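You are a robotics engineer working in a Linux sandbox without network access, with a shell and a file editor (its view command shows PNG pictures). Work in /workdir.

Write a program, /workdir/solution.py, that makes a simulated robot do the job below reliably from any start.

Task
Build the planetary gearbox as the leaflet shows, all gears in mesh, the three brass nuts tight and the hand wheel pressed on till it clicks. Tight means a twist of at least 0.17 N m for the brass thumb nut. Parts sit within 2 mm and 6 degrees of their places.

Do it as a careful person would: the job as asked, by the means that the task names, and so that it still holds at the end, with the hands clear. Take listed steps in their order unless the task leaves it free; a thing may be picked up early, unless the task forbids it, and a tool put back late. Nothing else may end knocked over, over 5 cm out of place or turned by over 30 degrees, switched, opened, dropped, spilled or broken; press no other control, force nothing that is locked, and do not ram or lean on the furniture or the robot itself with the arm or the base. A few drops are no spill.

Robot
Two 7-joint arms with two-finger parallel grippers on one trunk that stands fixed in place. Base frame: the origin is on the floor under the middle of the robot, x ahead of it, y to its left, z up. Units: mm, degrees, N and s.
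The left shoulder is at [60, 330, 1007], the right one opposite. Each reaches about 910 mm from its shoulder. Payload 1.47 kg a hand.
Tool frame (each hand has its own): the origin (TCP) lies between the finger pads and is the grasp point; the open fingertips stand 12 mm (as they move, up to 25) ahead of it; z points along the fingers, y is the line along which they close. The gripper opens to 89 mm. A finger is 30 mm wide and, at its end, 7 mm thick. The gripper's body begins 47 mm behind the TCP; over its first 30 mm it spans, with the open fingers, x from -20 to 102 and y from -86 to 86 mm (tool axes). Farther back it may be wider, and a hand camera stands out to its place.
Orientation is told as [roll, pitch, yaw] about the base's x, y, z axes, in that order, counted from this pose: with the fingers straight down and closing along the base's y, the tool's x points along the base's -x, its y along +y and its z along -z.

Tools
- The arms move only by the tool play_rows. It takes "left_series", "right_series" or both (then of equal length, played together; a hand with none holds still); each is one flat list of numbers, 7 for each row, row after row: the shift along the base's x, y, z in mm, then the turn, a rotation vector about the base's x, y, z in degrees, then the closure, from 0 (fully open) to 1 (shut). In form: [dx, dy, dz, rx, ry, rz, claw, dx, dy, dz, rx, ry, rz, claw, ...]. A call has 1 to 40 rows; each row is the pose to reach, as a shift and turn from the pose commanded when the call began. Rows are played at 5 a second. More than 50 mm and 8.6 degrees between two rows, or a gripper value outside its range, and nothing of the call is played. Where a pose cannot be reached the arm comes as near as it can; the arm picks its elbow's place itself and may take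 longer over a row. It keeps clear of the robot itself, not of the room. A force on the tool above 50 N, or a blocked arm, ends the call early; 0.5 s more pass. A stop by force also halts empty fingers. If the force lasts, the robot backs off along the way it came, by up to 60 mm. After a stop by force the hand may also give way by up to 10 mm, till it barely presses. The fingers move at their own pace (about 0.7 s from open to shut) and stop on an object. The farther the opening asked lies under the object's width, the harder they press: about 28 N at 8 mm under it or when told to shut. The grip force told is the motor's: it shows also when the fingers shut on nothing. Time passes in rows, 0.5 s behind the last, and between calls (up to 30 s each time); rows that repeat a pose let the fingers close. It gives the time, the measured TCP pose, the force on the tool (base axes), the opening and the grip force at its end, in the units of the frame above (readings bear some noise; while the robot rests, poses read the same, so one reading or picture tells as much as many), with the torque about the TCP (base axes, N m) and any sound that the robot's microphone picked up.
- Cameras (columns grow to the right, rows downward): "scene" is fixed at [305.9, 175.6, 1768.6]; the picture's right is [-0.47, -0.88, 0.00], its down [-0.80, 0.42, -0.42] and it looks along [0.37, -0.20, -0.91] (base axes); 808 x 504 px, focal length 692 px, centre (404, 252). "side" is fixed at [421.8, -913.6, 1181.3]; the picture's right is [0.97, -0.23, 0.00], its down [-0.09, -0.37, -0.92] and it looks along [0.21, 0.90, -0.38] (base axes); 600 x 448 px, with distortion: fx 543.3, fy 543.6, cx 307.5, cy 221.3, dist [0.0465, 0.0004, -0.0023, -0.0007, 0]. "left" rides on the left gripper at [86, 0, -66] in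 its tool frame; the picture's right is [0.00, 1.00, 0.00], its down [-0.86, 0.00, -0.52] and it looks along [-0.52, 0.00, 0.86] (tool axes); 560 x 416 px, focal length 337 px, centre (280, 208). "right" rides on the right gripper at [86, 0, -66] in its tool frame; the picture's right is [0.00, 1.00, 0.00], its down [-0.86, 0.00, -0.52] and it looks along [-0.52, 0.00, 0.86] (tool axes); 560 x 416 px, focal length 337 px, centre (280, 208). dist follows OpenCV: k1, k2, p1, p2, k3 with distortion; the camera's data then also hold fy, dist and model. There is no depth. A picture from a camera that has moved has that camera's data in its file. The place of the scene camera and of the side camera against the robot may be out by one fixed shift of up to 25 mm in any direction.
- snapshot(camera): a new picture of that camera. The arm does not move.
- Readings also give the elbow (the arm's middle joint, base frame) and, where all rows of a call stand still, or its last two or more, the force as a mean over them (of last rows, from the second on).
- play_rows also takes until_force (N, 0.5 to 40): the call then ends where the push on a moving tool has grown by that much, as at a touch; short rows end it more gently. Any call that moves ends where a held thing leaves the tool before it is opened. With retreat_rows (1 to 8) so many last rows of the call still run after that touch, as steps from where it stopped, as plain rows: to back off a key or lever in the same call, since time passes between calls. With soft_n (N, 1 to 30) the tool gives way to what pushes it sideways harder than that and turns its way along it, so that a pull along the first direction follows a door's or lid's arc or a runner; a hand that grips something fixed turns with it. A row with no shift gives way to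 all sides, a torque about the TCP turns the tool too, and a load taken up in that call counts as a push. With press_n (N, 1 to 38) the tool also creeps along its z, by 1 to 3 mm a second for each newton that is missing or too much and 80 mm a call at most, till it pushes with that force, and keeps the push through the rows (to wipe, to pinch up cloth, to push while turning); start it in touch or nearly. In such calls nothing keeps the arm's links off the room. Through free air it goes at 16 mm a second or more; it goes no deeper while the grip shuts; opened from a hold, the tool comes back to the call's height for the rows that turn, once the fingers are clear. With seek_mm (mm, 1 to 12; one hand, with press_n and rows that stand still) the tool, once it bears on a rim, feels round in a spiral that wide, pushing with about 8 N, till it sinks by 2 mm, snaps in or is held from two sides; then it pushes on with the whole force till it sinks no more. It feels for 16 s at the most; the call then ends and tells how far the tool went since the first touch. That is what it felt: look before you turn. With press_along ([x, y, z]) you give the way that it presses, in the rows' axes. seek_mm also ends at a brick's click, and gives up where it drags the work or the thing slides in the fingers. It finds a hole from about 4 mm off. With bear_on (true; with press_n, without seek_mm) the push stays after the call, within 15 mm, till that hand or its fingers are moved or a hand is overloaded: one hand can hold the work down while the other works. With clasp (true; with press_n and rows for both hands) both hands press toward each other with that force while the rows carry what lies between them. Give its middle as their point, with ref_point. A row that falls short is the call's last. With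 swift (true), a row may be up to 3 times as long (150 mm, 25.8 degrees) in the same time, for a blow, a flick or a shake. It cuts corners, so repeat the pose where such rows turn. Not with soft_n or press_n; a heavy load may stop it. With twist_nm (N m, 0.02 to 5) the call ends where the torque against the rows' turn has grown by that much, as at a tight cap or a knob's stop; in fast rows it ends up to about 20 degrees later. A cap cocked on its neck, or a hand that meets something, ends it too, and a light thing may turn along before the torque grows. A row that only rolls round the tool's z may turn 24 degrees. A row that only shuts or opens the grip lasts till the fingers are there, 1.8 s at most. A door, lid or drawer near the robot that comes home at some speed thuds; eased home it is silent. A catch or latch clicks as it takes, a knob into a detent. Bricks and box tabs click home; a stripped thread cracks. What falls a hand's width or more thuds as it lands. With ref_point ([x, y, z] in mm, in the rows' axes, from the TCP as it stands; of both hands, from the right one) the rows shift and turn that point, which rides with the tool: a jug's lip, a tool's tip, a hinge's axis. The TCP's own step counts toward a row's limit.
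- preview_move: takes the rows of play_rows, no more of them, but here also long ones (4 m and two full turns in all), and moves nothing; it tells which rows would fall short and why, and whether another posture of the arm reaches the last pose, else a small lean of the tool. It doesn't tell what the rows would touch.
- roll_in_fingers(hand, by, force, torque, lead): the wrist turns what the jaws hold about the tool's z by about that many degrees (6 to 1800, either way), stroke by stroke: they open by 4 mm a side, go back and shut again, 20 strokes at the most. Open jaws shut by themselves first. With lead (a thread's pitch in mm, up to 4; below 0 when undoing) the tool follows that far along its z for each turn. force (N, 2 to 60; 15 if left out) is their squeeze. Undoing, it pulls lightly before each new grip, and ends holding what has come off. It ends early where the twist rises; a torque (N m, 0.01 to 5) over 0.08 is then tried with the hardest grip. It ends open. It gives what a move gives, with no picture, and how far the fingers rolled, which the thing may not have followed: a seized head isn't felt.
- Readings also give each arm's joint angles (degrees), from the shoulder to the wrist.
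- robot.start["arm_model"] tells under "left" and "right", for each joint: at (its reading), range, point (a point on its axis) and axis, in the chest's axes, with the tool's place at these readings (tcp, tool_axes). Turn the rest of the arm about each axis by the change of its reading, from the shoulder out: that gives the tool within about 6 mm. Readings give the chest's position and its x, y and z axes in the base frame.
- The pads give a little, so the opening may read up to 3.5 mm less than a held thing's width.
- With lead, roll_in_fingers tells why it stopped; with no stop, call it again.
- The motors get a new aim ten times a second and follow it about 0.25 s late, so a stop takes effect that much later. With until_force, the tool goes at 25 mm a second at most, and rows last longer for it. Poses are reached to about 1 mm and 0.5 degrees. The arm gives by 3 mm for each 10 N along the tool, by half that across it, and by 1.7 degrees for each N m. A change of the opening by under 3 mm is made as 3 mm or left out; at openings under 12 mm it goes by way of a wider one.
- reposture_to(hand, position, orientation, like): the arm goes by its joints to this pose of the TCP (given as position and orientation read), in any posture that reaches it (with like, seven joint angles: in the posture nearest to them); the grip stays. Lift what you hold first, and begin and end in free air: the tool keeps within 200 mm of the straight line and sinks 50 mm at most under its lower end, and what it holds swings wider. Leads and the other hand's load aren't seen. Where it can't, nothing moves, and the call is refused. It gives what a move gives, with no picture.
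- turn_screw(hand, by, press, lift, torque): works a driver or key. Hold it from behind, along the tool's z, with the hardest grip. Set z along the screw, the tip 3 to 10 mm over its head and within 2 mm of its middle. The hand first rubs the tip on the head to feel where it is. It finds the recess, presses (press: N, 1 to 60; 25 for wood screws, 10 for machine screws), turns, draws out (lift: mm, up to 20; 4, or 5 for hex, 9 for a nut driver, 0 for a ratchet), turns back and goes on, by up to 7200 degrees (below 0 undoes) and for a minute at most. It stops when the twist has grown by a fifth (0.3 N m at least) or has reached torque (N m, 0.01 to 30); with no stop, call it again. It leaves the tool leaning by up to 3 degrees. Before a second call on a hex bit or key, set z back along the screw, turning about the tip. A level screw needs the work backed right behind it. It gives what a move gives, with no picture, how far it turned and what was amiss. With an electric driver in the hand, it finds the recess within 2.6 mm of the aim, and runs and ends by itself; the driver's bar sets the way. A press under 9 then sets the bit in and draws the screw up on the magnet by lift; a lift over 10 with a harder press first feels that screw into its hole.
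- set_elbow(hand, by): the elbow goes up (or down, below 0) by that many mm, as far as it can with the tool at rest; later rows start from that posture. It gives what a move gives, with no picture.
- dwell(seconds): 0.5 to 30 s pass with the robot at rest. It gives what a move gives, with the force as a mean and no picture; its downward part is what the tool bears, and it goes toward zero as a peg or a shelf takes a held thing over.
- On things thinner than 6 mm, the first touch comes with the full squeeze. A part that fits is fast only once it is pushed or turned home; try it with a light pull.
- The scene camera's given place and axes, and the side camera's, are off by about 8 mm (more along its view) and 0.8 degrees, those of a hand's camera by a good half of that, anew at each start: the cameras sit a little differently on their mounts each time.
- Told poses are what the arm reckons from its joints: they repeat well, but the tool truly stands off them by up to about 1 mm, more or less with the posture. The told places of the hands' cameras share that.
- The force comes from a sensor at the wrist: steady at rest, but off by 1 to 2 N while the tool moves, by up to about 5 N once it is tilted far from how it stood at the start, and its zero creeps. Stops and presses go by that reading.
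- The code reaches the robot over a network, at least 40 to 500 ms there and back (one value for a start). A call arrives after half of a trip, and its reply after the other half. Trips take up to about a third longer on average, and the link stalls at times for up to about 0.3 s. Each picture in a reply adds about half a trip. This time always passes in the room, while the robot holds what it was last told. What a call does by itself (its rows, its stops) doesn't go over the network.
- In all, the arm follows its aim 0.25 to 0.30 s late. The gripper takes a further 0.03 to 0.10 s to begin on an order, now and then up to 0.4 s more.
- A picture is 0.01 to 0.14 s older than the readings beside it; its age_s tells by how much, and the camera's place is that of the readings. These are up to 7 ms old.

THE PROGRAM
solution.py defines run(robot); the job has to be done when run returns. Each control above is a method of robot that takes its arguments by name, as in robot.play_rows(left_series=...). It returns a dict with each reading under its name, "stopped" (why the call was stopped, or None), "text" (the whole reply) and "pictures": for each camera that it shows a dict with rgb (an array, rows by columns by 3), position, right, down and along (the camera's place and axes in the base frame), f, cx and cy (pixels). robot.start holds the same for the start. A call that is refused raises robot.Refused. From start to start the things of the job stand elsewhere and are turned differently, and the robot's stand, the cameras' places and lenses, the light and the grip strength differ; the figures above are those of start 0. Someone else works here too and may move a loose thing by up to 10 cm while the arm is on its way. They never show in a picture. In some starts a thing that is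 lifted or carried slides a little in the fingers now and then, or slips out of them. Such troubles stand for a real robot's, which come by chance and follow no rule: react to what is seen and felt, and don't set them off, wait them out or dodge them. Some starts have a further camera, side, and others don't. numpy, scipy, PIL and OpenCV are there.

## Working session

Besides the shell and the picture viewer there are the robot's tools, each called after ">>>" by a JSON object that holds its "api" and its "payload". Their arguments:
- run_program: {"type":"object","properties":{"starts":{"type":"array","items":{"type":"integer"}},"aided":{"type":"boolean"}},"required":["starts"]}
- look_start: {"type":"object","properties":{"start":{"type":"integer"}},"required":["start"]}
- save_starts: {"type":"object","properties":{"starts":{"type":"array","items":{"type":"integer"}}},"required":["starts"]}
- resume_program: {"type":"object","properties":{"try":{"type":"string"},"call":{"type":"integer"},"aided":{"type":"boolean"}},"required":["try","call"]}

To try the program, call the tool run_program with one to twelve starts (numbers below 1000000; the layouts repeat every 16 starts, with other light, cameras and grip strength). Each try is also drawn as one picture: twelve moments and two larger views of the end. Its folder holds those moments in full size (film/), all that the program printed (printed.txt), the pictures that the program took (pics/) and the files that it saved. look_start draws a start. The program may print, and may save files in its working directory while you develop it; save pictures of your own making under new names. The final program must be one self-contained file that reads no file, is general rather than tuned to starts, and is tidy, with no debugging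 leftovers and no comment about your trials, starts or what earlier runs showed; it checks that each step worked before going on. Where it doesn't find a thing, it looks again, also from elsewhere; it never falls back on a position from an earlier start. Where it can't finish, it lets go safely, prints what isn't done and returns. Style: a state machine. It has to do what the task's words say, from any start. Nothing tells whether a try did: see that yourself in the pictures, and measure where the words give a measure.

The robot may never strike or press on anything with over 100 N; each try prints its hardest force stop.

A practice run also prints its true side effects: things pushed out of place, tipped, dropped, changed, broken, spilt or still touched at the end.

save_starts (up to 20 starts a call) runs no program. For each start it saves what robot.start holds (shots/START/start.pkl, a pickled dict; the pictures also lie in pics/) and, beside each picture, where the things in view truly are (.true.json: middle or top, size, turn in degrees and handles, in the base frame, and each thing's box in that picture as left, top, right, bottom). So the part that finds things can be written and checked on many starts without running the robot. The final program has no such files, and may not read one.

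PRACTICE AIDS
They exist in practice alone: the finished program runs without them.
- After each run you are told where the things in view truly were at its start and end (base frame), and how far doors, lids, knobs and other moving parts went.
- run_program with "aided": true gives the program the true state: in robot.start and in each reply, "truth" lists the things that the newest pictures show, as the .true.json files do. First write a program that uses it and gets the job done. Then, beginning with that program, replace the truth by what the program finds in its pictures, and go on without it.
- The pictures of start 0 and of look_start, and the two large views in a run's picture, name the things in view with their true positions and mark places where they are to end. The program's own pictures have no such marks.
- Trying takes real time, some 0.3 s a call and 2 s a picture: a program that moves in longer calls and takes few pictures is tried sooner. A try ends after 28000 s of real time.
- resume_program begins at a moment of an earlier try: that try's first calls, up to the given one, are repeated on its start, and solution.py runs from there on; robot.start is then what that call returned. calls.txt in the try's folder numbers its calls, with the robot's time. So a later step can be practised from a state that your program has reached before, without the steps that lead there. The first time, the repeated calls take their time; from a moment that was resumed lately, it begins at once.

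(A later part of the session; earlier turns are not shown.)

```bash
cd /workdir; cat dev/src/90_job.py dev/src/80_skills.py
```

```text
# ---------------------------------------------------------------- the job, as a state machine

MESH_TOLERANCE = 0.8
MOST_TROUBLES = 8
MOST_STATES = 50


class Job(Fitter):
    """Each state is a method that does its work and returns the next state."""

    def __init__(self, robot):
        super().__init__(robot)
        self.base_placed = self.checked_again = False
        self.part = self.plan = self.pending = None
        self.keep_off = []
        self.let_go_at = np.inf
        self.troubles = self.states = self.searches = 0

    @property
    def step(self):
        built = len(self.bench.built)
        return STEPS[built] if built < len(STEPS) else None

    def run(self):
        state = self.start
        while state:
            self.states += 1
            try:
                state = state()
            except (Trouble, ValueError, self.robot.Refused) as trouble:
                print(f"{state.__name__}: {trouble}")
                self.troubles += 1
                state = self.recover if state != self.finish else None
            if state and (self.troubles > MOST_TROUBLES or self.states > MOST_STATES):
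                self.progress()
                state = self.finish

    def progress(self):
        self.troubles = self.states = self.searches = 0
        self.keep_off, self.checked_again = [], False

    def start(self):
        self.set_up()
        self.progress()
        return self.make_room

    def make_room(self):
        """The base stands too far off to be worked on from above; clear a nearer place for it."""
        places = work_places(self.bench, self.arms)
        if not places:
            raise Trouble("there is no place to work on the base")
        (place, crowd), start = places[0], self.bench.base.pose
        self.keep_off = [Thing(BASE, shifted(place, (start - place)[:3, 3] * share)) for share in (0, 0.35, 0.7)]
        if not crowd:
            return self.shift_base
        self.part = self.find(crowd[0])
        return self.plan_move if self.part else self.make_room

    def shift_base(self):
        bench, place = self.bench, self.keep_off[0].pose
        self.look_around(place[:3, 3])
        if things_in_way(bench, place):
            return self.make_room
        self.plan = plan_shifting_base(bench, self.arms, place)
        if self.plan is None:
            raise Trouble("there is no way to take the base")
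        self.take(self.plan)
        self.set_down(self.plan.rest)
        for arm in sorted(self.arms, key=lambda arm: arm is not self.plan.arm):
            self.trim_arm(arm)
        self.base_placed, self.plan = True, None
        self.progress()
        return self.choose

    def find(self, thing):
        """The thing as it lies now; if it has gone, the bench around is looked over."""
        found = self.inspect(thing)
        if found is None:
            self.look_around(thing.middle)
        return found

    def choose(self):
        """Find a part for the next step, and a way to get it to its seat."""
        bench = self.bench
        if not self.base_placed:
            return self.make_room
        if self.pending or not self.step:
            return self.pending or self.finish
        parts = bench.loose(self.step.shape)
        if not parts:
            return self.search
        self.part = self.find(min(parts, key=lambda part: norm(part.middle - bench.base.middle) + 200 * part.doubt))
        if self.part is None:
            return self.choose
        self.plan = plan_fitting(bench, self.arms, self.part, self.step)
        return self.fetch if self.plan else self.plan_move

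    def search(self):
        """Look the whole bench over again, each time from other places."""
        self.searches += 1
        if self.searches > 3:
            return self.finish
        shift = (-55, 50, -100)[self.searches - 1]
        update(self.bench, [view for arm in self.arms for view in self.survey_views(arm, shift)])
        self.look_around(self.bench.base.middle)
        return self.review

    def plan_move(self):
        """Plan to set the part down where it is easier to take, or else to get a neighbour out of its way."""
        bench, part = self.bench, self.part
        for takers in (arms_for(bench, self.arms, self.step) if self.base_placed else [], []):
            self.plan = plan_moving(bench, self.arms, part, self.keep_off, takers)
            if self.plan:
                return self.move_part
        neighbours = sorted((thing for thing in bench.things if thing.shape in GRIPS and thing is not part),
                            key=lambda thing: norm(thing.middle - part.middle) - thing.shape.radius)
        for neighbour in neighbours[:3]:
            neighbour = neighbour in bench.things and self.find(neighbour)
            self.plan = neighbour and plan_moving(bench, self.arms, neighbour,
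                                                  self.keep_off + [Thing(part.shape, part.pose, 60)])
            if self.plan:
                return self.move_part
        raise Trouble(f"there is no way to take the {part.shape.name}")

    def move_part(self):
        """Move a part; if it was upright already, its place was no good, so it does not come back there."""
        thing = self.plan.thing
        if tilt_of(thing.pose) < 5:
            self.keep_off.append(Thing(thing.shape, thing.pose))
        self.take(self.plan)
        self.set_down(self.plan.rest)
        return self.choose

    def fetch(self):
        for arm in self.arms:
            arm.sounds = ""
        self.take(self.plan)
        return self.fit_part

    def fit_part(self):
        if self.step.shape is NUT:
            self.start_nut(self.step, self.plan.seat)
        else:
            self.let_go_at = self.insert(self.step, self.plan.seat)
        return self.check

    def check(self):
        """See that the part sits in its place; push it if it stands proud, take it again if it lies wrong."""
        bench, step, arm, seat = self.bench, self.step, self.plan.arm, self.plan.seat
        views = self.seat_views(arm, step.shape, seat)
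        match = self.sight_seated(step, seat, views)
        pose = inverse(bench.base.pose) @ match.pose
        rise, pose[2, 3] = pose[2, 3] - step.height, step.height
        if not match.likely or tilt_of(pose) > 8 or abs(norm(pose[:2, 3]) - norm(seat[:2, 3])) > 4:
            raise Trouble(f"the {step.shape.name} is not in its place")
        if step.shape not in (NUT, WHEEL) and rise > (7 if self.let_go_at < 1.5 else 1.2):
            if all(self.push(step, level_pose(pose), rise, force) > 1.5 for force in (10, 20)):
                bench.add(step.shape, match.pose)
                raise Trouble(f"the {step.shape.name} stands proud")
            views = self.seat_views(arm, step.shape, level_pose(pose))
        bench.built.append(Thing(step.shape, level_pose(pose)))
        self.sight_floating(views[-1])
        self.last_looks, self.plan = [(arm, view) for view in views], None
        self.pending = {NUT: self.tighten_nut, WHEEL: self.press}.get(step.shape)
        self.progress()
        return self.mesh_planets if self.step and self.step.shape is RING else self.choose

    def mesh_planets(self):
        """Set the three planets so that the ring can drop over them."""
        planets = top_stage(self.bench)[1]
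        for attempt in range(6):
            if max(map(clash_with_ring, planets)) < MESH_TOLERANCE + 0.06 * attempt:
                break
            self.true_up(max(planets, key=off_station))
        return self.choose

    def tighten_nut(self):
        """A nut that comes tight early may be cocked, so then its height is felt."""
        nut, step = self.bench.built[-1], STEPS[len(self.bench.built) - 1]
        home = shifted(nut.pose, UP * (step.height - NUT_TRAVEL - nut.pose[2, 3]))
        rolled, nut.pose = self.tighten(nut), home
        if rolled < FULL_RUN and self.push(step, home, NUT_TRAVEL, 5) > NUT_TRAVEL / 2:
            raise Trouble("the nut is stuck above the cover")
        self.pending = None
        return self.choose

    def press(self):
        self.press_wheel(self.bench.built[-1])
        self.pending = None
        return self.choose

    def recover(self):
        """Free the hands, see how things lie, and take the step up again."""
        bench = self.bench
        if bench is None or not bench.things and not bench.built:
            return self.start
        places = [arm.pose[:3, 3] * FLAT + UP * bench.level for arm in self.arms
                  if norm(arm.aim[:3, 3] - arm.rest_pose()[:3, 3]) > 30]
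        self.free_hands()
        self.locate_base()
        for place in places:
            self.look_around(place)
        lost = self.plan and self.plan.thing.shape
        if self.base_placed and lost in TINTS and bench.lacks(lost):
            return self.search_gearbox
        return self.review

    def search_gearbox(self):
        """A part has got lost on its way; it may lie on the gearbox, even in its seat."""
        bench, shape = self.bench, self.plan.thing.shape
        match = self.find_on_gearbox(shape)
        if match is None:
            return self.search
        pose = inverse(bench.base.pose) @ match.pose
        for seat in seats_for(bench, self.step) if shape is self.step.shape and not self.checked_again else []:
            miss = inverse(seat) @ pose
            if (norm(miss[:2, 3]) < 4 and miss[2, 3] < self.step.entry - self.step.height + 3 and tilt_of(miss) < 8
                    and abs(heading_of(miss)) < (shape.period or 15) / 2):
                self.checked_again, self.let_go_at, self.plan.seat = True, np.inf, seat
                return self.check
        bench.add(shape, match.pose)
        return self.review

    def review(self):
        """Measure again how the gears stand before going on."""
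        if floating(self.bench):
            self.sight_floating(self.view_from_above(self.nearest_arm(self.bench.base.middle)))
        return self.mesh_planets if self.step and self.step.shape is RING else self.choose

    def finish(self):
        """Say what is not done, let go, and take the hands clear."""
        built = self.bench.built if self.bench else []
        undone = [f"the {built[-1].shape.name} is not fast"] if self.pending else []
        undone += [f"the {step.shape.name} is not fitted" for step in STEPS[len(built):]]
        print("Not done: " + "; ".join(undone) if undone else "The gearbox is built.")
        if self.bench:
            self.free_hands()
            for arm in self.arms:
                self.park(arm)
        return None


def run(robot):
    Job(robot).run()
# ---------------------------------------------------------------- handling the parts

HOVER = 5.0
STANDING = vec(3, 3, 0.15, 0.2, 0.2, 5)
LEANING = vec(3, 3, 0.4, 3, 3, 5)
IN_HAND = vec(0.2, 0.2, 3, 0.2, 0.2, 3)
SWUNG = vec(0.5, 0.5, 3, 4, 4, 3)
PROBES = np.array([(0, 0), (0.9, 0), (-0.9, 0), (0, 0.8), (0, -0.8), (1.8, 0), (-1.8, 0), (0, 0)])
THREAD_PITCH = 1.0
TIGHTENING_TORQUE = 0.26
FULL_RUN = 1300.0
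HARDEST_PUSH = 45.0


class Load:
    """A part in a hand, with its pose in the tool frame."""

    def __init__(self, arm, shape, held):
        self.arm = arm
        self.shape = shape
        self.held = self.gripped = held
        self.origin = arm.pose

    @property
    def pose(self):
        return self.arm.pose @ self.held

    @property
    def box(self):
        points = carry(self.held, self.shape.skin)
        return np.array([points.min(0), points.max(0)])

    @property
    def is_there(self):
        return abs(self.arm.gap - GRIPS[self.shape].width) < 3.5

    def sight_at_rest(self, view):
        """Measure the part's pose in the hand while it still lies on the bench, where its height is known."""
        pose = view.tool @ self.held
        slack = STANDING if tilt_of(pose) < 1 else LEANING
        self.held = self.gripped = inverse(view.tool) @ fit(self.shape, pose, [view], slack)

    def sight(self, view):
        """Measure how the part has slid since. One view tells depth poorly, so that is put down to its height."""
        shape, start, rated = self.shape, view.tool @ self.gripped, []
        for rise, pitch in itertools.product((0, -3, 3, -6, 6), (0, -8, 8, -16, 16)):
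            pose = nudged(start, shape.middle(start), np.eye(3), np.r_[UP * rise, view.tool[:3, 1] * pitch])
            pose = fit(shape, pose, [view], SWUNG if pitch else IN_HAND)
            rated.append((support(shape, pose, [view]) - 0.05 * bool(rise) - 0.08 * bool(pitch), pose))
        share, pose = max(rated, key=lambda item: item[0])
        if share < 0.3:
            raise Trouble(f"the {shape.name} does not show in the hand as it should")
        self.held = inverse(view.tool) @ pose
        if pose is not rated[0][1]:
            self.gripped = self.held
        if norm(shape.middle(pose) - shape.middle(start)) > 8 or angle_between(pose[:3, 2], start[:3, 2]) > 12:
            raise Trouble(f"the {shape.name} has slid too far in the fingers")


class Fitter(Worker):
    """Takes parts, sets them down, and fits them to the gearbox."""

    def __init__(self, robot):
        super().__init__(robot)
        self.load = None
        self.last_looks = []

    def take(self, plan):
        """Grip a thing as planned, after a last look that it still lies there, and lift it."""
        bench, arm, thing = self.bench, plan.arm, plan.thing
        shape, grip, held = thing.shape, GRIPS[thing.shape], inverse(plan.tool) @ thing.pose
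        self.travel(arm, backed_off(plan.tool, APPROACH), grip.opening)
        match = Match(shape, thing.pose, [self.look(arm)], bench.blockers(thing.middle, thing),
                      vec(3, 3, 0.001, 0.001, 0.001, 4), (6, 4, 3, 2, 2))
        if not match.likely:
            raise Trouble(f"the {shape.name} is no longer where it was")
        tool = match.pose @ inverse(held)
        if not arm.move(tool, stride=4, until_force=8):
            raise Trouble(f"the hand met something on its way to the {shape.name}")
        self.grip(arm, shape, inverse(arm.pose) @ match.pose)
        if thing is not bench.base:
            bench.things.remove(thing)
        if shape is OUTPUT_CARRIER and not bench.loose(STAND):
            bench.add(STAND, level_pose(match.pose))
        self.load.sight_at_rest(arm.look())
        arm.shift(UP * (28 if shape is OUTPUT_CARRIER else 14), stride=4)
        self.check_load()

    def grip(self, arm, shape, held):
        arm.set_fingers(GRIPS[shape].width - 10)
        self.load = Load(arm, shape, shifted(held, vec(0, -shape.middle(held)[1], 0)))
        self.check_load()

    def check_load(self):
        if not self.load.is_there:
            raise Trouble(f"the {self.load.shape.name} is not in the hand")

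    def bring(self, goal):
        load = self.load
        self.travel(load.arm, goal, load=load.box, without=self.bench.base if load.shape is BASE else None)
        self.check_load()

    def let_go(self):
        """Open the fingers and draw them off the part."""
< truncated lines 349-357 >
...g(shifted(rest, UP * 12))
        arm.move(shifted(rest, -UP * 3), stride=1.5, until_force=3)
        pose = self.load.pose
        if tilt_of(pose) < GRIPS[shape].topples + 6:
            pose = frame(shape.middle(pose), join(heading_of(pose)))
            pose[2, 3] = bench.floor(pose[:3, 3])
        if shape is BASE:
            bench.base.pose = pose
        else:
            bench.add(shape, pose)
        self.let_go()

    def free_hands(self):
        """Set down what is held, and take the hands up."""
        load = self.load
        if load and load.is_there:
            load.arm.shift(UP * 10, stride=2)
            thing, rest = Thing(load.shape, load.pose), None
            if load.shape is not BASE:
                tilts = range(0, GRIPS[load.shape].topples + 1, 5)
                rest = best_rest(self.bench, load.arm, load.shape, tilts, spots_for(self.bench, load.arm, thing), load.held)
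            self.set_down(rest[1]["rest"] if rest else load.origin)
        elif load and load.shape is BASE:
            self.bench.base.pose = level_pose(shifted(load.pose, UP * (self.bench.level - load.pose[2, 3])))
        self.load = None
        for arm in self.arms:
            arm.aim = arm.pose
            arm.move(arm.within_reach(shifted(arm.aim, UP * max(0, self.bench.level + 110 - arm.aim[2, 3]))), stride=10)

    def sight_gearbox(self, views, others=()):
        """Correct the base's pose by views of all that is built. Only several views can correct its height."""
        bench, shape = self.bench, gearbox_shape(self.bench)
        start = shifted(bench.base.pose, UP * (bench.level - bench.base.pose[2, 3]))
        slack, best = vec(4, 4, 2 if len(views) > 1 else 0.3, 0.001, 0.001, 3), (0, start)
        for shift in [0 * UP] + [polar(r, angle) for r in (4, 8, 13) for angle in range(0, 360, 240 // r)]:
            pose = fit(shape, shifted(start, shift), views, slack, others=others)
            best = max(best, (support(shape, pose, views, others), pose), key=lambda item: item[0])
            if best[0] > 0.52:
                break
        if best[0] < 0.36:
            raise Trouble("the gearbox does not show as it should")
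        bench.base.pose = level_pose(best[1])

    def locate_base(self):
        """See from high up whether the base still stands where it did, and find it if not."""
        bench, place = self.bench, self.bench.base.pose[:3, 3]
        arm = self.nearest_arm(place)
        view = self.look_from(arm, self.overhead(arm, place, 330))
        pose = fit(BASE, bench.base.pose, [view], vec(4, 4, 0.3, 0.001, 0.001, 3))
        if support(gearbox_shape(bench), pose, [view]) < 0.5:
            match = find_base(bench, view, place, 130)
            if match.likely:
                bench.base.pose = level_pose(match.pose)
        self.sight_gearbox([view])

    def trim_arm(self, arm):
        """Make the heights that an arm tells at the gearbox agree with those of the bench."""
        bench = self.bench
        views = self.close_views(arm, carry(bench.base.pose, UP * HOUSING_TOP), 180)
        self.sight_gearbox(views)
        shift = UP * (bench.level - bench.base.pose[2, 3])
        arm.correct(shift)
        bench.base.pose = shifted(bench.base.pose, shift)
        self.last_looks = [(arm, view) for view in views]

    def find_on_gearbox(self, shape):
        """The match of a part that has fallen on the gearbox, from what has changed there since the last looks."""
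        bench, views = self.bench, []
        for arm, before in self.last_looks:
            views.append(self.look_from(arm, before.tool))
            views[-1].foreground = changes(views[-1], before, bench.top)
        middle = bench.base.pose[:3, 3] * FLAT + UP * bench.top
        matches = [polish(bench, search(bench, shape, middle, 75, views, attitudes(shape)), views)
                   for attitudes in (flat_attitudes, leaning_attitudes)]
        return max((match for match in matches if match.likely), key=lambda match: match.merit, default=None)

    def line_up(self, mouth, over):
        """Bring the load just over a pose on the base, by what the hand's camera sees of both."""
        load, arm, bench = self.load, self.load.arm, self.bench
        for attempt in range(3):
            view = arm.look()
            load.sight(view)
            self.sight_gearbox([view], [(load.shape, load.pose)])
            miss = inverse(bench.base.pose @ mouth) @ load.pose
            if attempt and norm(miss[:2, 3]) < 0.2 + 0.25 * attempt and norm(rotvec_of(miss[:3, :3])) < 1.5:
                break
            arm.settle(self.tool_for(shifted(mouth, UP * over)))

    def tool_for(self, pose):
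        """The tool's pose that has the load in a pose on the base."""
        return self.bench.base.pose @ pose @ inverse(self.load.held)

    def lower(self, step, mouth, seat):
        """Lower the load gently into the mouth and on toward its seat. Gives by how much it stays above that."""
        arm = self.load.arm
        depth = step.entry - step.height
        lag = (arm.aim - arm.pose)[:3, 3] * FLAT
        entered = shifted(self.tool_for(mouth), lag + UP * max(depth - 4, step.short - 0.5))
        home = shifted(self.tool_for(seat), lag + UP * (step.short - 1))
        arm.follow(arm.path(arm.aim, entered, 0.8) + arm.path(entered, home, 1.0, 1.5),
                   until_force=8 if step.shape.radius > STUD_CIRCLE else 4)
        self.check_load()
        return self.load.pose[2, 3] - (self.bench.base.pose @ seat)[2, 3]

    def insert(self, step, seat):
        """Put the load on its seat and let go. Where it lands on a rim or a tooth, try again a little aside.

        Gives how far above its seat it was let go.
        """
        arm, depth = self.load.arm, step.entry - step.height
        mouth = mouth_of(self.bench, step, seat)
        self.bring(self.tool_for(shifted(mouth, UP * (depth + HOVER + 3))))
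        self.line_up(mouth, depth + HOVER)
        sideways = inverse(self.bench.base.pose)[:3, :3] @ arm.pose[:3, :2]
        twists = (0, 7, -7, 14, 0, 7, -7, 0) if step.shape in (MIDDLE_CARRIER, SUN) else (0,) * 8
        for attempt, (aside, twist) in enumerate(zip(PROBES, twists)):
            probe = shifted(mouth, sideways @ aside * FLAT) @ spin(twist)
            if attempt:
                arm.settle(self.tool_for(shifted(probe, UP * min(above + 4, depth + 3))))
            above = self.lower(step, probe, seat)
            if above < max(step.short + 1.5, min(depth - 3.5, 6)):
                self.let_go()
                return above
            if step.shape is RING and above < 20:
                break
            arm.shift(UP * 4, stride=2)
        arm.shift(UP * (depth + HOVER - above), stride=2)
        raise Trouble(f"the {step.shape.name} does not go in")

    def view_from_above(self, arm, others=()):
        """A close view straight down the gearbox's axis, which shows best where the parts with play stand."""
        bench = self.bench
        target = bench.base.pose[:3, 3] * FLAT + UP * bench.top
        cloud = bench.cloud(target, 200)
        poses = [self.overhead(arm, target, distance) for distance in range(165, 260, 15)]
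        view = self.look_from(arm, next((pose for pose in poses if bench.clearance(pose, WIDEST, cloud) > 12), poses[-1]))
        self.sight_gearbox([view], others)
        return view

    def sight_floating(self, view):
        """Measure anew how the parts with play stand; a carrier may have swung round with its planets."""
        bench = self.bench
        for part in floating(bench):
            others = [(thing.shape, thing.pose) for thing, other in zip(bench.gearbox(), [None] + bench.built)
                      if other is not part]
            swings = (0, -5, 5, -10, 10, -15, 15, -21, 21) if part.shape is not SUN else (0,)
            twists = (0, -10, 10) if part.shape not in CARRIERS else (0,)
            poses = [fit(part.shape, bench.base.pose @ spin(swing) @ part.pose @ spin(twist), [view],
                         vec(1.5, 1.5, 0.001, 0.001, 0.001, 10), others=others)
                     for swing, twist in itertools.product(swings, twists)]
            pose = max(poses, key=lambda pose: support(part.shape, pose, [view], others))
            part.pose = level_pose(inverse(bench.base.pose) @ pose)

    def seat_views(self, arm, shape, seat):
        """Look from the side and from above at a part just put in."""
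        bench = self.bench
        part = Thing(shape, bench.base.pose @ seat)
        bench.things.append(part)
        try:
            sides = bench.viewpoints(arm, carry(part.pose, UP * shape.height), 175)
            if not sides:
                raise Trouble("there is no room for a close look")
            side = min(sides, key=lambda pose: (angle_between(pose[:3, 2], -UP)
                                                + 0.2 * angle_between(pose[:3, 0], arm.aim[:3, 0])))
            return [self.look_from(arm, side), self.view_from_above(arm, [(shape, part.pose)])]
        finally:
            bench.things.remove(part)

    def sight_seated(self, step, seat, views):
        """The best match of a part on or over its seat."""
        bench, part = self.bench, Thing(step.shape, seat)
        bench.built.append(part)
        self.sight_floating(views[-1])
        bench.built.pop()
        others = [(thing.shape, thing.pose) for thing in bench.gearbox()]
        matches = [Match(step.shape, bench.base.pose @ shifted(pose, UP * rise), views, others,
                         vec(1, 1, 2, 3, 3, 10), (5, 4, 3, 2, 2))
                   for pose in (part.pose, seat) for rise in np.arange(0, step.entry - step.height + 2, 2.5)]
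        return max(matches, key=lambda match: match.support)

    def hover_at(self, arm, tools, opening, over):
        """Bring the empty hand just over the easiest of some tool poses on the base. Gives that pose."""
        bench = self.bench
        cloud = bench.cloud(bench.base.middle, 200)
        rated = [(swivel_of(arm, bench.base.pose @ tool) / 50
                  - min(bench.clearance(shifted(bench.base.pose @ tool, UP * 4), opening, cloud), 3), tool)
                 for tool in tools if arm.reaches(shifted(bench.base.pose @ tool, UP * over))]
        if not rated:
            raise Trouble(f"the {arm.side} hand does not reach that far")
        tool = min(rated, key=lambda item: item[0])[1]
        self.travel(arm, shifted(bench.base.pose @ tool, UP * over), opening)
        self.sight_gearbox([arm.look()])
        arm.settle(shifted(bench.base.pose @ tool, UP * over))
        return bench.base.pose @ tool

    def true_up(self, planet):
        """Pinch a planet where it should stand: the pads draw it round the axis and square its teeth."""
        grip, station = GRIPS[PLANET], bearing_of(planet.pose[:3, 3])
        station -= wrap(station, 120)
        seat = turned_seats(PLANET, polar(PIN_CIRCLE, station, planet.pose[2, 3]))[0]
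        tools = [seat @ grip.tool(station - TOOTH_PITCH / 2 + angle, 0, 0, grip.depth - 1) for angle in (0, 180)]
        arm = self.nearest_arm(carry(self.bench.base.pose, seat[:3, 3]))
        tool = self.hover_at(arm, tools, grip.width + 18, 14)
        if arm.shift(UP * (tool - arm.pose)[2, 3], stride=2, until_force=4):
            arm.set_fingers(grip.width - 3)
            arm.set_fingers(grip.opening)
        arm.shift(UP * APPROACH, stride=8)
        self.sight_floating(self.view_from_above(arm))

    def push(self, step, seat, rise, force):
        """Push a part toward its seat with the fingertips. Gives by how much it stays above it."""
        top = GRIPS[step.shape].band[1] + fingertip(step.push_with)
        tools = [frame(carry(seat, UP * top), tool_axes(heading)) for heading in range(0, 360, 15)]
        arm = self.nearest_arm(carry(self.bench.base.pose, seat[:3, 3]))
        tool = self.hover_at(arm, tools, step.push_with, rise + 8)
        arm.shift(-UP * (rise + 10 + force / 2), stride=1, until_force=force)
        above = arm.pose[2, 3] - tool[2, 3]
        arm.shift(UP * APPROACH, stride=8)
        return above

    def start_nut(self, step, seat):
        """Set the held nut on its stud and give it its first half turn."""
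        arm = self.load.arm
        self.bring(self.tool_for(shifted(seat, UP * (HOVER + 5))))
        self.line_up(seat, HOVER + 2)
        arm.shift(-UP * (HOVER + 7), stride=0.6, until_force=3)
        self.check_load()
        axis = frame(self.load.pose[:3, 3])
        angle = wrap(bearing_of(arm.pose[:3, 0]) - arm.azimuth(axis[:3, 3])) + 110
        turns = [axis @ spin(-k) @ inverse(axis) @ arm.aim for k in np.arange(8, angle, 8)]
        arm.play(turns, press_n=4)
        arm.unload()
        self.let_go()

    def tighten(self, nut):
        """Run a nut down its stud and twist it tight. Gives the angle that it took."""
        grip, rolled = GRIPS[NUT], 0.0
        arm = self.nearest_arm(carry(self.bench.base.pose, nut.pose[:3, 3]))
        tools = [nut.pose @ grip.tool(angle, 0, 0, grip.depth) for angle in grip.angles]
        tool = self.hover_at(arm, tools, grip.opening, 12)
        arm.shift(UP * (tool - arm.pose)[2, 3], stride=2, until_force=4)
        for _ in range(3):
            reply = arm.took(self.robot.roll_in_fingers(hand=arm.side, by=1800, torque=TIGHTENING_TORQUE,
                                                        lead=THREAD_PITCH))
            arm.opening, rolled = arm.gap, rolled + reply.get("fingers rolled", 0)
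            if reply["stopped"]:
                break
        arm.set_fingers(max(arm.gap, grip.opening))
        arm.shift(UP * APPROACH, stride=8)
        if "torque asked" not in (reply["stopped"] or ""):
            raise Trouble("the nut has not come tight")
        return rolled

    def press_wheel(self, wheel):
        """Press the wheel down its shaft with shut fingers, harder and harder until it clicks."""
        arm = self.nearest_arm(self.bench.base.middle)
        tools = [frame(carry(wheel.pose, UP * (WHEEL.height + FINGERS_SHUT)), tool_axes(heading))
                 for heading in range(0, 360, 15)]
        self.hover_at(arm, tools, 0, 12)
        arm.shift(-UP * 22, stride=1, until_force=4)
        way = unit(-UP - 0.27 * unit((arm.pose[:3, 3] - arm.shoulder) * FLAT))
        for force in (15, 27, 38, 38):
            home = self.clicked
            arm.play([arm.aim] * 8, press_n=force, press_along=way.tolist())
            if home:
                break
        for _ in range(8):
            if self.clicked or arm.force[2] > HARDEST_PUSH or arm.reply["stopped"]:
                break
            arm.play([shifted(arm.aim, way)] * 4)
        arm.shift(-way * 0.7 * arm.force[2], stride=4)
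        arm.shift(UP * APPROACH, stride=8)
        if not self.clicked:
            raise Trouble("the hand wheel has not clicked")

    @property
    def clicked(self):
        return any(sound in arm.sounds for arm in self.arms for sound in ("snap", "click"))
```

```bash
cd /workdir; X='^zzzz' W=220 dev/lg 022_start46 | tail -110; cat dev/xrun.py dev/xdev.py
```

```text
 settled [-0.49 0.08 0.04]
 held v176 [-9.19 0.57 31.15] p0.1 r-0.3 h-150.1 0.90
 box [176] [621.14 -49.76 754.04] h1.5 t0.0 0.59
 settled [-0.25 -0.06 0.13]
 held v177 [-9.19 0.55 31.17] p0.1 r-0.3 h-150.1 0.90
 box [177] [621.18 -49.76 754.05] h1.6 t0.0 0.61
 !stop t1498.4 p[596.3 -1.3 869.34] F[-0.3 0.1 0.7] M[-0.01, -0.04, 0.0] g23.2/24.3 touch
 [-0.6 -0.1 5.7]
 !short t1504.8 p[591.3 -15.5 867.54] F[0.1 1.2 3.4] M[0.06, 0.01, 0.03] g23.2/24.3 
 [1.2 0.8 -1.8]
CHECK 583 t1509 check nut
 box [179] [621.88 -50.07 753.82] h1.1 t0.0 0.69
 float v179 
 SEATED nut v179 [-0.2 0.5 -0.2] h-0.0 t0.6 s0.85 f1.00 d0.3
 float v179 
CHECK 587 t1515 choose nut
CHECK 587 t1515 tighten_nut nut
 box [180] [621.55 -50.57 754.27] h1.1 t0.0 0.50
 settled [0.18 -0.16 0.04]
 * t1603.1 p[598.2 -10.7 866.58] F[0.5 -0.7 0.2] M[0.09, 0.03, -0.02] g36.4/0.1 {'fingers rolled': 1060.0, 'strokes': 7}
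 * t1666.1 p[598.4 -10.6 865.28] F[0.4 -0.7 -0.1] M[0.09, 0.01, -0.04] g35.6/0.2 the twist at the wrist rose to the torque asked for {'fingers rolled': 758.0, 'strokes': 7}
 TIGHT 1818.0
CHECK 597 t1669 choose nut
 inspect nut v182 [722.46 -283.65 753.6] h-0.2 t0.0
CHECK 601 t1677 fetch nut
 grip nut right g24.0 F[0.5 -0.7 0.6] [0.04 -0.01 30.58] p-0.0 r0.1 h-0.5
 held0 v184 [-0.53 0.03 30.54] p0.0 r0.1 h-0.4 0.74
CHECK 607 t1687 fit_part nut
 held v185 [-0.05 0.35 30.52] p1.2 r1.0 h-0.4 0.83
 box [185] [622.31 -49.49 754.17] h0.4 t0.0 0.50
 settled [-0.02 0.13 -0.19]
 held v186 [0.03 0.31 30.73] p1.3 r1.0 h-0.4 0.81
 box [186] [622.28 -49.49 754.11] h0.4 t0.0 0.49
 !stop t1708.1 p[599.8 -92.2 869.68] F[0.5 -3. 0.6] M[-0.04, -0.01, -0.03] g24.0/26.0 touch
 [0.5 -1.6 6.5]
 !short t1714.1 p[599.5 -90.1 867.88] F[-4.1 -5.1 4.8] M[-0.02, 0.13, -0.02] g24.0/26.7 
 [-1.1 0.3 -1.8]
CHECK 616 t1718 check nut
 box [188] [621.93 -51. 753.78] h1.1 t0.0 0.66
 float v188 
 SEATED nut v188 [-0.1 0.1 2.5] h0.0 t0.8 s0.79 f0.99 d0.3
 float v188 
CHECK 620 t1725 choose nut
CHECK 620 t1725 tighten_nut nut
 box [189] [621.9 -50.81 754.67] h1.2 t0.0 0.59
 settled [0.09 -0.35 -0.15]
 * t1794.1 p[599.4 -91.3 866.28] F[0.5 -0.6 0.2] M[0.09, 0.04, -0.03] g35.6/0.1 {'heard': 'thud, thud', 'fingers rolled': 1090.0, 'strokes': 7}
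 * t1848.2 p[599.2 -91.4 864.68] F[0.4 -0.7 0.1] M[0.11, 0.01, -0.03] g35.6/0.1 the twist at the wrist rose to the torque asked for {'fingers rolled': 644.0, 'strokes': 6}
 TIGHT 1734.0
CHECK 628 t1851 choose nut
 inspect nut v191 [592.44 -330.05 753.6] h0.1 t0.0
CHECK 632 t1859 fetch nut
 grip nut right g23.6 F[0.4 -0.5 0.4] [0.34 -0.02 30.58] p-0.2 r0.2 h0.1
 held0 v193 [-0.09 -0.09 30.59] p-0.2 r0.2 h0.1 0.76
CHECK 638 t1866 fit_part nut
 held v194 [-0.03 0.14 31.06] p-0.2 r0.2 h0.2 0.91
 box [194] [620.61 -50.51 754.11] h1.4 t0.0 0.47
 settled [-0.11 -0.54 -0.38]
 held v195 [-0.04 0.16 30.78] p-0.2 r0.2 h0.2 0.90
 box [195] [620.74 -50.46 754.11] h1.6 t0.0 0.47
 settled [0.58 0.29 -0.01]
 held v196 [-0.05 0.22 30.71] p-0.2 r0.2 h0.2 0.92
 box [196] [620.83 -50.53 754.05] h1.6 t0.0 0.47
 !stop t1904.3 p[666.6 -49.7 868.78] F[0.6 -0.6 -0.5] M[0.09, 0.0, -0.01] g23.6/24.6 touch
 [-0.1 -0.1 5.1]
 !short t1910.3 p[667.4 -50. 867.98] F[-0.6 -3.2 4.2] M[0.05, 0.03, 0.0] g23.6/24.1 
 [0.1 -0.3 -0.8]
CHECK 651 t1914 check nut
 box [198] [622. -51.37 754.04] h1.3 t0.0 0.70
 float v198 
 SEATED nut v198 [-0.9 0. 2.1] h0.0 t2.7 s0.76 f1.00 d0.3
 float v198 
CHECK 655 t1921 choose spacer
CHECK 655 t1921 tighten_nut spacer
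 box [199] [621.9 -50.2 754.26] h0.9 t0.0 0.55
 settled [0.03 1.05 0.25]
 * t1993.0 p[667.3 -50. 866.48] F[0.3 -0.4 0.] M[0.06, -0.02, -0.03] g35.6/0.0 {'fingers rolled': 1080.0, 'strokes': 7}
 * t2045.8 p[668.5 -50.5 864.28] F[0.3 -0.4 0.] M[0.06, -0.01, -0.02] g35.6/0.0 the twist at the wrist rose to the torque asked for {'fingers rolled': 609.0, 'strokes': 6}
 TIGHT 1689.0
CHECK 664 t2048 choose spacer
 inspect spacer v201 [660.72 82.58 753.6] h0.1 t0.0
CHECK 669 t2064 fetch spacer
 grip spacer left g14.8 F[0.1 0.2 0.3] [0.6 -0.01 29.74] p0.2 r0.1 h29.8
 held0 v203 [0.64 0.01 29.74] p0.2 r0.1 h29.8 0.79
CHECK 675 t2099 fit_part spacer
 held v204 [0.65 0.12 29.67] p0.2 r0.1 h29.8 0.79
 box [204] [622.1 -50.95 753.88] h1.2 t0.0 0.65
 settled [0.23 -0.31 0.79]
 held v205 [0.64 0.08 30.07] p0.2 r0.1 h29.8 0.84
 box [205] [622.09 -50.95 753.87] h1.2 t0.0 0.65
 lowered -0.4 lat [-0.4 -0.3] mouth [0.6 0.5] 0.0 F [0. 0.2 0.2]
CHECK 683 t2120 check spacer
 box [207] [621.86 -51.08 754.] h1.4 t0.0 0.70
 float v207 
 SEATED spacer v207 [0.2 0.2 -0.1] h0.0 t2.2 s0.93 f0.90 d0.1
 float v207 
CHECK 687 t2126 choose hand wheel
 inspect hand wheel v209 None
CHECK 696 t2148 choose hand wheel
CHECK 696 t2148 search hand wheel
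CHECK 718 t2208 review hand wheel
CHECK 718 t2208 choose hand wheel
CHECK 718 t2208 search hand wheel
CHECK 741 t2271 review hand wheel
CHECK 741 t2271 choose hand wheel
CHECK 741 t2271 search hand wheel
CHECK 763 t2329 review hand wheel
CHECK 763 t2329 choose hand wheel
CHECK 763 t2329 search hand wheel
CHECK 763 t2329 finish hand wheel
# ---- dev: counting, checkpoints, tracing
import base64, zlib
SHAPES={s.name:s for s in list(GRIPS)+[STAND]}
class Counted:
    def __init__(s,r): s.r=r; s.n=0; s.clock=0; s.start=r.start; s.Refused=r.Refused
    def __getattr__(s,k):
        f=getattr(s.r,k)
        def g(**kw):
            x=f(**kw); s.n+=1; s.clock=x.get("clock",s.clock); return x
        return g
def pk_thing(t): return (t.shape.name if t.shape.name in SHAPES else (t.shape.height,t.shape.skin),t.pose,t.doubt)
def un_thing(x):
    if isinstance(x[0],str): return Thing(SHAPES[x[0]],x[1],x[2])
    s=Shape('clutter',x[0][0]); s.skin=x[0][1]; return Thing(s,x[1],x[2])
def checkpoint(w,tag,**more):
    b=w.bench; L=w.load
    S=dict(n=w.robot.n,tag=tag,board=b.board,leaflet=b.leaflet,table=b.table,base=b.base.pose,built=[pk_thing(t) for t in b.built],things=[pk_thing(t) for t in b.things],
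      arms=[(a.mount,a.camera,a.aim,a.opening,a.shoulder,a.trim,a.clarity) for a in w.arms],load=L and (w.arms.index(L.arm),L.shape.name,L.held),npic=NPIC[0],**more)
    pickle.dump(S,open(f'c{w.robot.n:04d}.pkl','wb')); log(f'CHECK {w.robot.n} t{w.robot.clock:.0f} {tag}')
def restore(w,S):
    b=w.bench=Bench(S['board']); b.leaflet=S['leaflet']; b.table=S['table']; b.base=Thing(BASE,S['base']); b.built=[un_thing(x) for x in S['built']]; b.things=[un_thing(x) for x in S['things']]
    for a,x in zip(w.arms,S['arms']): a.mount,a.camera,a.aim,a.opening,a.shoulder,a.trim,a.clarity=(*x,1.0)[:7]
    if S['load']: w.load=Load(w.arms[S['load'][0]],SHAPES[S['load'][1]],S['load'][2])
    w.robot.n=S['n']; NPIC[0]=S['npic']
def prepare(robot):
    if 'RESUME' in globals():
        robot.start['pictures']=RESUME['pictures']; robot.start.setdefault('arm_model',RESUME['arm_model']); robot.start.setdefault('chest position',RESUME['chest'])
    else: pickle.dump({k:v for k,v in robot.start.items() if k!='pictures'},open('start.pkl','wb'))
    return Counted(robot)
def after(cls,name,f):
    old=getattr(cls,name)
    def new(s,*a,**k):
        r=old(s,*a,**k); f(s,r,*a,**k); return r
    setattr(cls,name,new)
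def hs(h): return f"{h[:3,3].round(2)} p{np.degrees(np.arctan2(h[0,2],-h[2,2])):.1f} r{np.degrees(np.arcsin(h[1,2])):.1f} h{np.degrees(np.arctan2(-h[1,0],h[0,0])):.1f}"
def _played(a,r,poses,*_,**k):
    if a.reply['stopped'] or not r: st(a,'!stop' if a.reply['stopped'] else '!short'); log('     ',(a.reply['stopped'] or '')[:150] if 'changed' not in (a.reply['stopped'] or '') else '',(a.pose-poses[-1])[:3,3].round(1))
after(Arm,'play',_played)
after(Fitter,'grip',lambda w,r,a,sh,h: log(f'  grip {sh.name} {a.side} g{a.gap} F{a.force}',hs(w.load.held)))
after(Load,'sight',lambda L,r,v: log(f'  held v{v.n}',hs(L.held),f'{support(L.shape,v.tool@L.held,[v]):.2f}'))
after(Fitter,'sight_gearbox',lambda w,r,V,o=(): log('  box',[v.n for v in V],ps(w.bench.base.pose),f'{support(gearbox_shape(w.bench),w.bench.base.pose,V,o):.2f}'))
after(Arm,'settle',lambda a,r,g,*_: log('  settled',(a.pose-g)[:3,3].round(2)))
after(Fitter,'lower',lambda w,r,s,m,seat: log(f'  lowered {r:.1f} lat',(inverse(w.bench.base.pose)@w.load.pose-seat)[:2,3].round(1),'mouth',(m-seat)[:2,3].round(1),f'{wrap(heading_of(m)-heading_of(seat)):.1f} F',w.load.arm.force))
after(Worker,'inspect',lambda w,r,t: log(f'  inspect {t.shape.name} v{NPIC[0]}',r and ps(r.pose)))
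after(Fitter,'sight_seated',lambda w,r,s,seat,V: log(f'  SEATED {s.shape.name} v{NPIC[0]}',(inverse(w.bench.base.pose)@r.pose-seat)[:3,3].round(1),f'h{wrap(heading_of(inverse(w.bench.base.pose)@r.pose)-heading_of(seat)):.1f} t{tilt_of(r.pose):.1f} s{r.support:.2f} f{r.fill:.2f} d{r.discord:.1f}'))
after(Load,'sight_at_rest',lambda L,r,v: log(f'  held0 v{v.n}',hs(L.held),f'{support(L.shape,v.tool@L.held,[v]):.2f}'))
after(Fitter,'find_on_gearbox',lambda w,r,s: log(f'  ONBOX {s.name} v{NPIC[0]}',r and (ps(inverse(w.bench.base.pose)@r.pose),round(r.support,2),round(r.fill,2))))
after(Fitter,'bring',lambda w,r,g: norm(w.load.arm.force)>(3.5 if w.load.shape is not BASE else 99) and st(w.load.arm,'!brought'))
after(Fitter,'tighten',lambda w,r,n: log(f'  TIGHT {r}'))
after(Worker,'calibrate_hand',lambda w,r,a: log(f'  clarity {a.side} {a.clarity:.2f} level {w.bench.level:.2f}'))
def _second_touch(w,r,wheel):
    a=w.nearest_arm(w.bench.base.middle); a.shift(-UP*25); a.shift(-UP*30,stride=1,until_force=4); st(a,f'WHEEL foot {a.pose[2,3]-FINGERS_SHUT-WHEEL.height-w.bench.level:.1f}'); a.shift(UP*40,stride=8)
after(Fitter,'press_wheel',_second_touch)
after(Fitter,'sight_floating',lambda w,r,v: log(f'  float v{v.n}',' '.join(f"{x.pose[:2,3].round(1)}"+(f"c{clash_with_ring(x):.1f}/{off_station(x):.1f}" if x.shape is PLANET else f'h{wrap(heading_of(x.pose),120):.1f}') for x in floating(w.bench))))
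after(Fitter,'push',lambda w,r,*a: log(f'  pushed {r:.1f}'))
after(Fitter,'trim_arm',lambda w,r,a: log('  trim',a.side,a.trim))
after(Worker,'set_up',lambda w,r: log('  things',' '.join(f'{t.shape.name[:2]}{t.shape.name.split()[-1][:2]}{t.middle[0]:.0f},{t.middle[1]:.0f}'+(f't{tilt_of(t.pose):.0f}' if tilt_of(t.pose)>3 else '') for t in w.bench.things)))
def _took(a,r,reply):
    if 'fingers rolled' in reply or 'heard' in reply: st(a,'*')
after(Arm,'took',_took)
STATES='start make_room shift_base choose search plan_move move_part fetch fit_part check mesh_planets tighten_nut press recover search_gearbox review finish'.split()
CAP=[3200]
def traced(name):
    old=getattr(Job,name)
    def new(w):
        if w.bench and name!='start':
            p=w.plan; checkpoint(w,name+(' '+w.step.shape.name if len(w.bench.built)<len(STEPS) else ''),state=name,placed=w.base_placed,keep=[pk_thing(t) for t in w.keep_off],
              plan=p and (w.arms.index(p.arm),w.bench.things.index(p.thing) if p.thing in w.bench.things else None,p.tool,p.seat,p.rest),part=w.bench.things.index(w.part) if w.part in w.bench.things else None)
        if w.robot.clock>CAP[0] and name!='finish': log('CAP'); return w.finish
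        try: return old(w)
        except Trouble as e: log('TROUBLE',name,e,[round(a.reading('joint angles')[2]) for a in w.arms]); raise
        except (ValueError,w.robot.Refused) as e: log('TROUBLE!',name,traceback.format_exc()); raise
    new.__name__=name; setattr(Job,name,new)
def run(robot):
    for n in STATES: traced(n)
    try:
        w=Job(prepare(robot))
        if 'RESUME' in globals():
            S=RESUME; restore(w,S); T=w.bench.things; p=S['plan']; w.base_placed=S['placed']; w.keep_off=[un_thing(x) for x in S['keep']]
            w.plan=p and Plan(0,w.arms[p[0]],Thing(w.step.shape,np.eye(4)) if p[1] is None else T[p[1]],*p[2:]); w.part=None if S['part'] is None else T[S['part']]
            w.start=getattr(w,S['state']); w.pending=w.start if S['state'] in ('tighten_nut','press') else None
        if 'experiment' in globals(): experiment(w)
        else: w.run()
    except Exception: log(traceback.format_exc()); print('EXC')
# ---- dev helpers
import pickle, traceback, time
np.set_printoptions(suppress=True, precision=2, linewidth=200)
LOG=open('log.txt','w')
def log(*a): print(*a,file=LOG,flush=True)
def ps(T): return f"{T[:3,3].round(2)} h{heading_of(T):.1f} t{tilt_of(T):.1f}"
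def st(a,tag,text=False):
    r=a.reply; log(f"  {tag} t{r['clock']} p{a.pose[:3,3]} F{a.force} M{a.reading('moment')} g{a.gap}/{a.reading('gripper_force')}",(r['stopped'] or '')[:60],{k:v for k,v in r.items() if not k.startswith(('left','right','chest','stopped','text','clock','pict','truth','arm_model'))} or '')
    if text: log('    TEXT',r['text'].split('left_position')[0][:420].replace('\n',' | '))
NPIC=[0]
def _look(a):
    p=a.robot.snapshot(camera=a.side)['pictures'][a.side]; T=a.pose; NPIC[0]+=1; p=dict(p,position=p['position']+a.trim)
    q={k:v for k,v in p.items() if k!='rgb'}; q['png']=cv2.imencode('.png',p['rgb'])[1]
    pickle.dump(dict(q,tcp=T[:3,3],R=T[:3,:3],gap=a.gap,clarity=a.clarity,mount=a.mount,side=a.side),open(f'v{NPIC[0]:03d}.pkl','wb')); v=View(p,a.mount,T,a.gap,a.clarity); v.n=NPIC[0]; return v
Arm.look=_look
```

```bash
cd /workdir; X='^zzzz' W=400 dev/lg 022_start46 0 110; grep -n -i "wheel\|heard" runs/022_start46/log.txt | cut -c1-200| head -30; ls runs/022_start46 | grep -v pkl; ls runs/022_start46/film
```

```text
 !stop t43.6 p[677.2 53.8 778.7] F[0.2 -0.1 1.2] M[0.0, 0.02, 0.02] g0.0/22.8 touch
 [0.1 -0.3 14.5]
 clarity left 0.86 level 753.90
 !stop t102.0 p[637.5 33.5 778.4] F[-0.1 0. 0.7] M[-0.05, 0.04, 0.01] g0.0/22.0 touch
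 [0. 0.4 13.8]
 clarity right 0.97 level 753.60
 things riri761,72 riri850,234t12 ouca778,-201 mica653,-192 nunu722,-283 plpl589,81 nunu525,-51t6 plpl528,25t53 nunu593,-330 plpl556,232 plpl683,204 plpl584,297 smbe523,99t12 coco756,-390t15 labe638,136 insu859,-319 spsp661,83 hawh529,-228t48 plpl518,-97 clcl782,94
CHECK 48 t119 make_room large bearing
CHECK 48 t119 shift_base large bearing
 grip base right g80.8 F[-0.6 0.6 1.] [-5.09 -0. 45.3] p0.1 r0.0 h0.1
 held0 v22 [-4.71 -0.25 44.93] p0.2 r0.3 h0.0 0.65
 !stop t171.3 p[625.8 -50.7 798.3] F[0. 0.6 -9.] M[-0.08, -0.02, -0.01] g80.8/27.0 touch
 [-0.2 -0.1 2.9]
 box [23, 24] [620.99 -50.39 753.72] h1.1 t0.0 0.78
 trim right [0. 0. -0.12]
 box [25, 26] [620.61 -50.64 753.86] h1.6 t0.0 0.75
 trim left [0. 0. -0.26]
CHECK 72 t199 choose large bearing
 inspect large bearing v28 [637.87 135.07 753.6] h9.0 t0.0
CHECK 76 t206 fetch large bearing
 grip large bearing left g32.0 F[-0.2 0.1 0.6] [0.17 -0.01 27.64] p-0.0 r0.1 h29.9
 held0 v30 [0.08 0.03 27.68] p-0.0 r0.1 h29.9 0.64
CHECK 82 t222 fit_part large bearing
 held v31 [0.07 -0.13 27.23] p0.0 r0.1 h29.9 0.73
 box [31] [620.87 -50.56 753.53] h1.6 t0.0 0.76
 settled [0.24 -0.06 -0.32]
 held v32 [0.1 -0.22 27.6] p0.0 r0.1 h29.9 0.73
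 box [32] [620.89 -50.46 753.23] h1.6 t0.0 0.78
 lowered 5.1 lat [-0. 0.2] mouth [0. 0.] 0.0 F [-0.1 -0.2 1.6]
CHECK 90 t240 check large bearing
 box [34] [620.96 -50.53 753.65] h1.7 t0.0 0.78
 float v34 
 SEATED large bearing v34 [0.4 -0.2 0.7] h3.9 t1.2 s0.87 f0.99 d0.3
 float v34 
CHECK 94 t247 choose output carrier
 inspect output carrier v36 [777.94 -200.68 753.6] h55.9 t0.0
CHECK 99 t263 fetch output carrier
 grip output carrier right g57.6 F[-0.1 -0.1 0.] [-1.69 -0.03 40.98] p4.6 r0.1 h59.9
 held0 v38 [-2.28 0.04 40.74] p4.9 r0.1 h60.3 0.40
CHECK 105 t282 fit_part output carrier
 held v39 [-2.07 -0.13 40.84] p5.1 r0.1 h58.0 0.50
 box [39] [621.35 -50.64 753.46] h1.0 t0.0 0.71
 settled [0.07 -0.44 -0.34]
 held v40 [-2.14 0.03 40.89] p4.9 r0.1 h58.0 0.49
 box [40] [621.45 -50.49 753.51] h1.0 t0.0 0.73
 settled [0.58 -0.52 -0.35]
 held v41 [-2.25 -0.12 41.31] p4.8 r0.1 h58.1 0.49
 box [41] [621.46 -50.53 753.52] h1.1 t0.0 0.74
 settled [0.27 -0.17 -0.19]
 !stop t308.0 p[620.8 -51.2 828.58] F[0. 0.1 0.7] M[-0.05, 0.01, -0.01] g57.6/23.3 touch
 [0.1 0.3 14.2]
 lowered 15.0 lat [-0.1 0.3] mouth [0. 0.] 0.0 F [0. 0.1 0.7]
 settled [-0.13 -0.27 -0.1]
 !stop t314.9 p[621.1 -50.7 828.78] F[0.2 0.1 0.2] M[-0.03, 0.01, -0.02] g57.6/23.4 touch
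 [0. 0.7 14.4]
 lowered 15.2 lat [0.2 0.8] mouth [0.4 0.8] 0.0 F [0.2 0.1 0.2]
 settled [-0.12 -0.37 0.2]
 !stop t325.6 p[620.6 -52.5 826.98] F[0. -0.3 0.] M[-0.05, 0.02, -0.02] g57.6/23.7 touch
 [0. -0.9 12.6]
 lowered 13.4 lat [-0.2 -0.8] mouth [-0.4 -0.8] 0.0 F [0. -0.3 0.]
 settled [-0.14 -0.81 -0.2]
 !stop t335.8 p[621.8 -51.7 828.38] F[-0.5 -0.2 0.6] M[-0.08, 0.01, -0.01] g57.6/23.7 touch
 [0.5 -0.2 14.]
 lowered 14.8 lat [0.8 -0.3] mouth [0.7 -0.4] 0.0 F [-0.5 -0.2 0.6]
 settled [0.19 0.17 -0.29]
 !stop t343.0 p[620.6 -51.1 828.48] F[0.1 0. 0.5] M[-0.06, 0.02, -0.01] g57.6/23.7 touch
 [-0.1 0.7 14.1]
 lowered 14.9 lat [-0.2 0.6] mouth [-0.7 0.4] 0.0 F [0.1 0. 0.5]
 settled [0.06 -0.17 -0.]
 !stop t353.4 p[622. -50.1 828.78] F[0.1 0.1 0.3] M[-0.03, 0.01, -0.02] g57.6/23.0 touch
 [0.6 1.7 14.4]
 lowered 15.2 lat [1. 1.7] mouth [0.8 1.6] 0.0 F [0.1 0.1 0.3]
 settled [-0.22 0.23 -0.5]
 lowered 0.4 lat [-0.7 -1.2] mouth [-0.8 -1.6] 0.0 F [0. -2.3 0.3]
442:  * t1794.1 p[599.4  -91.3  866.28] F[ 0.5 -0.6  0.2] M[0.09, 0.04, -0.03] g35.6/0.1  {'heard': 'thud, thud', 'fingers rolled': 1090.0, 'strokes': 7}
492:CHECK 687 t2126 choose hand wheel
493:  inspect hand wheel v209 None
494:CHECK 696 t2148 choose hand wheel
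495:CHECK 696 t2148 search hand wheel
496:CHECK 718 t2208 review hand wheel
497:CHECK 718 t2208 choose hand wheel
498:CHECK 718 t2208 search hand wheel
499:CHECK 741 t2271 review hand wheel
500:CHECK 741 t2271 choose hand wheel
501:CHECK 741 t2271 search hand wheel
502:CHECK 763 t2329 review hand wheel
503:CHECK 763 t2329 choose hand wheel
504:CHECK 763 t2329 search hand wheel
505:CHECK 763 t2329 finish hand wheel
calls.txt
film
film.png
log.txt
pics
printed.txt
solution.py
00_0s.png
01_54s.png
02_111s.png
03_217s.png
04_343s.png
05_544s.png
06_766s.png
07_1005s.png
08_1249s.png
09_1542s.png
10_1993s.png
11_2339s.png
```

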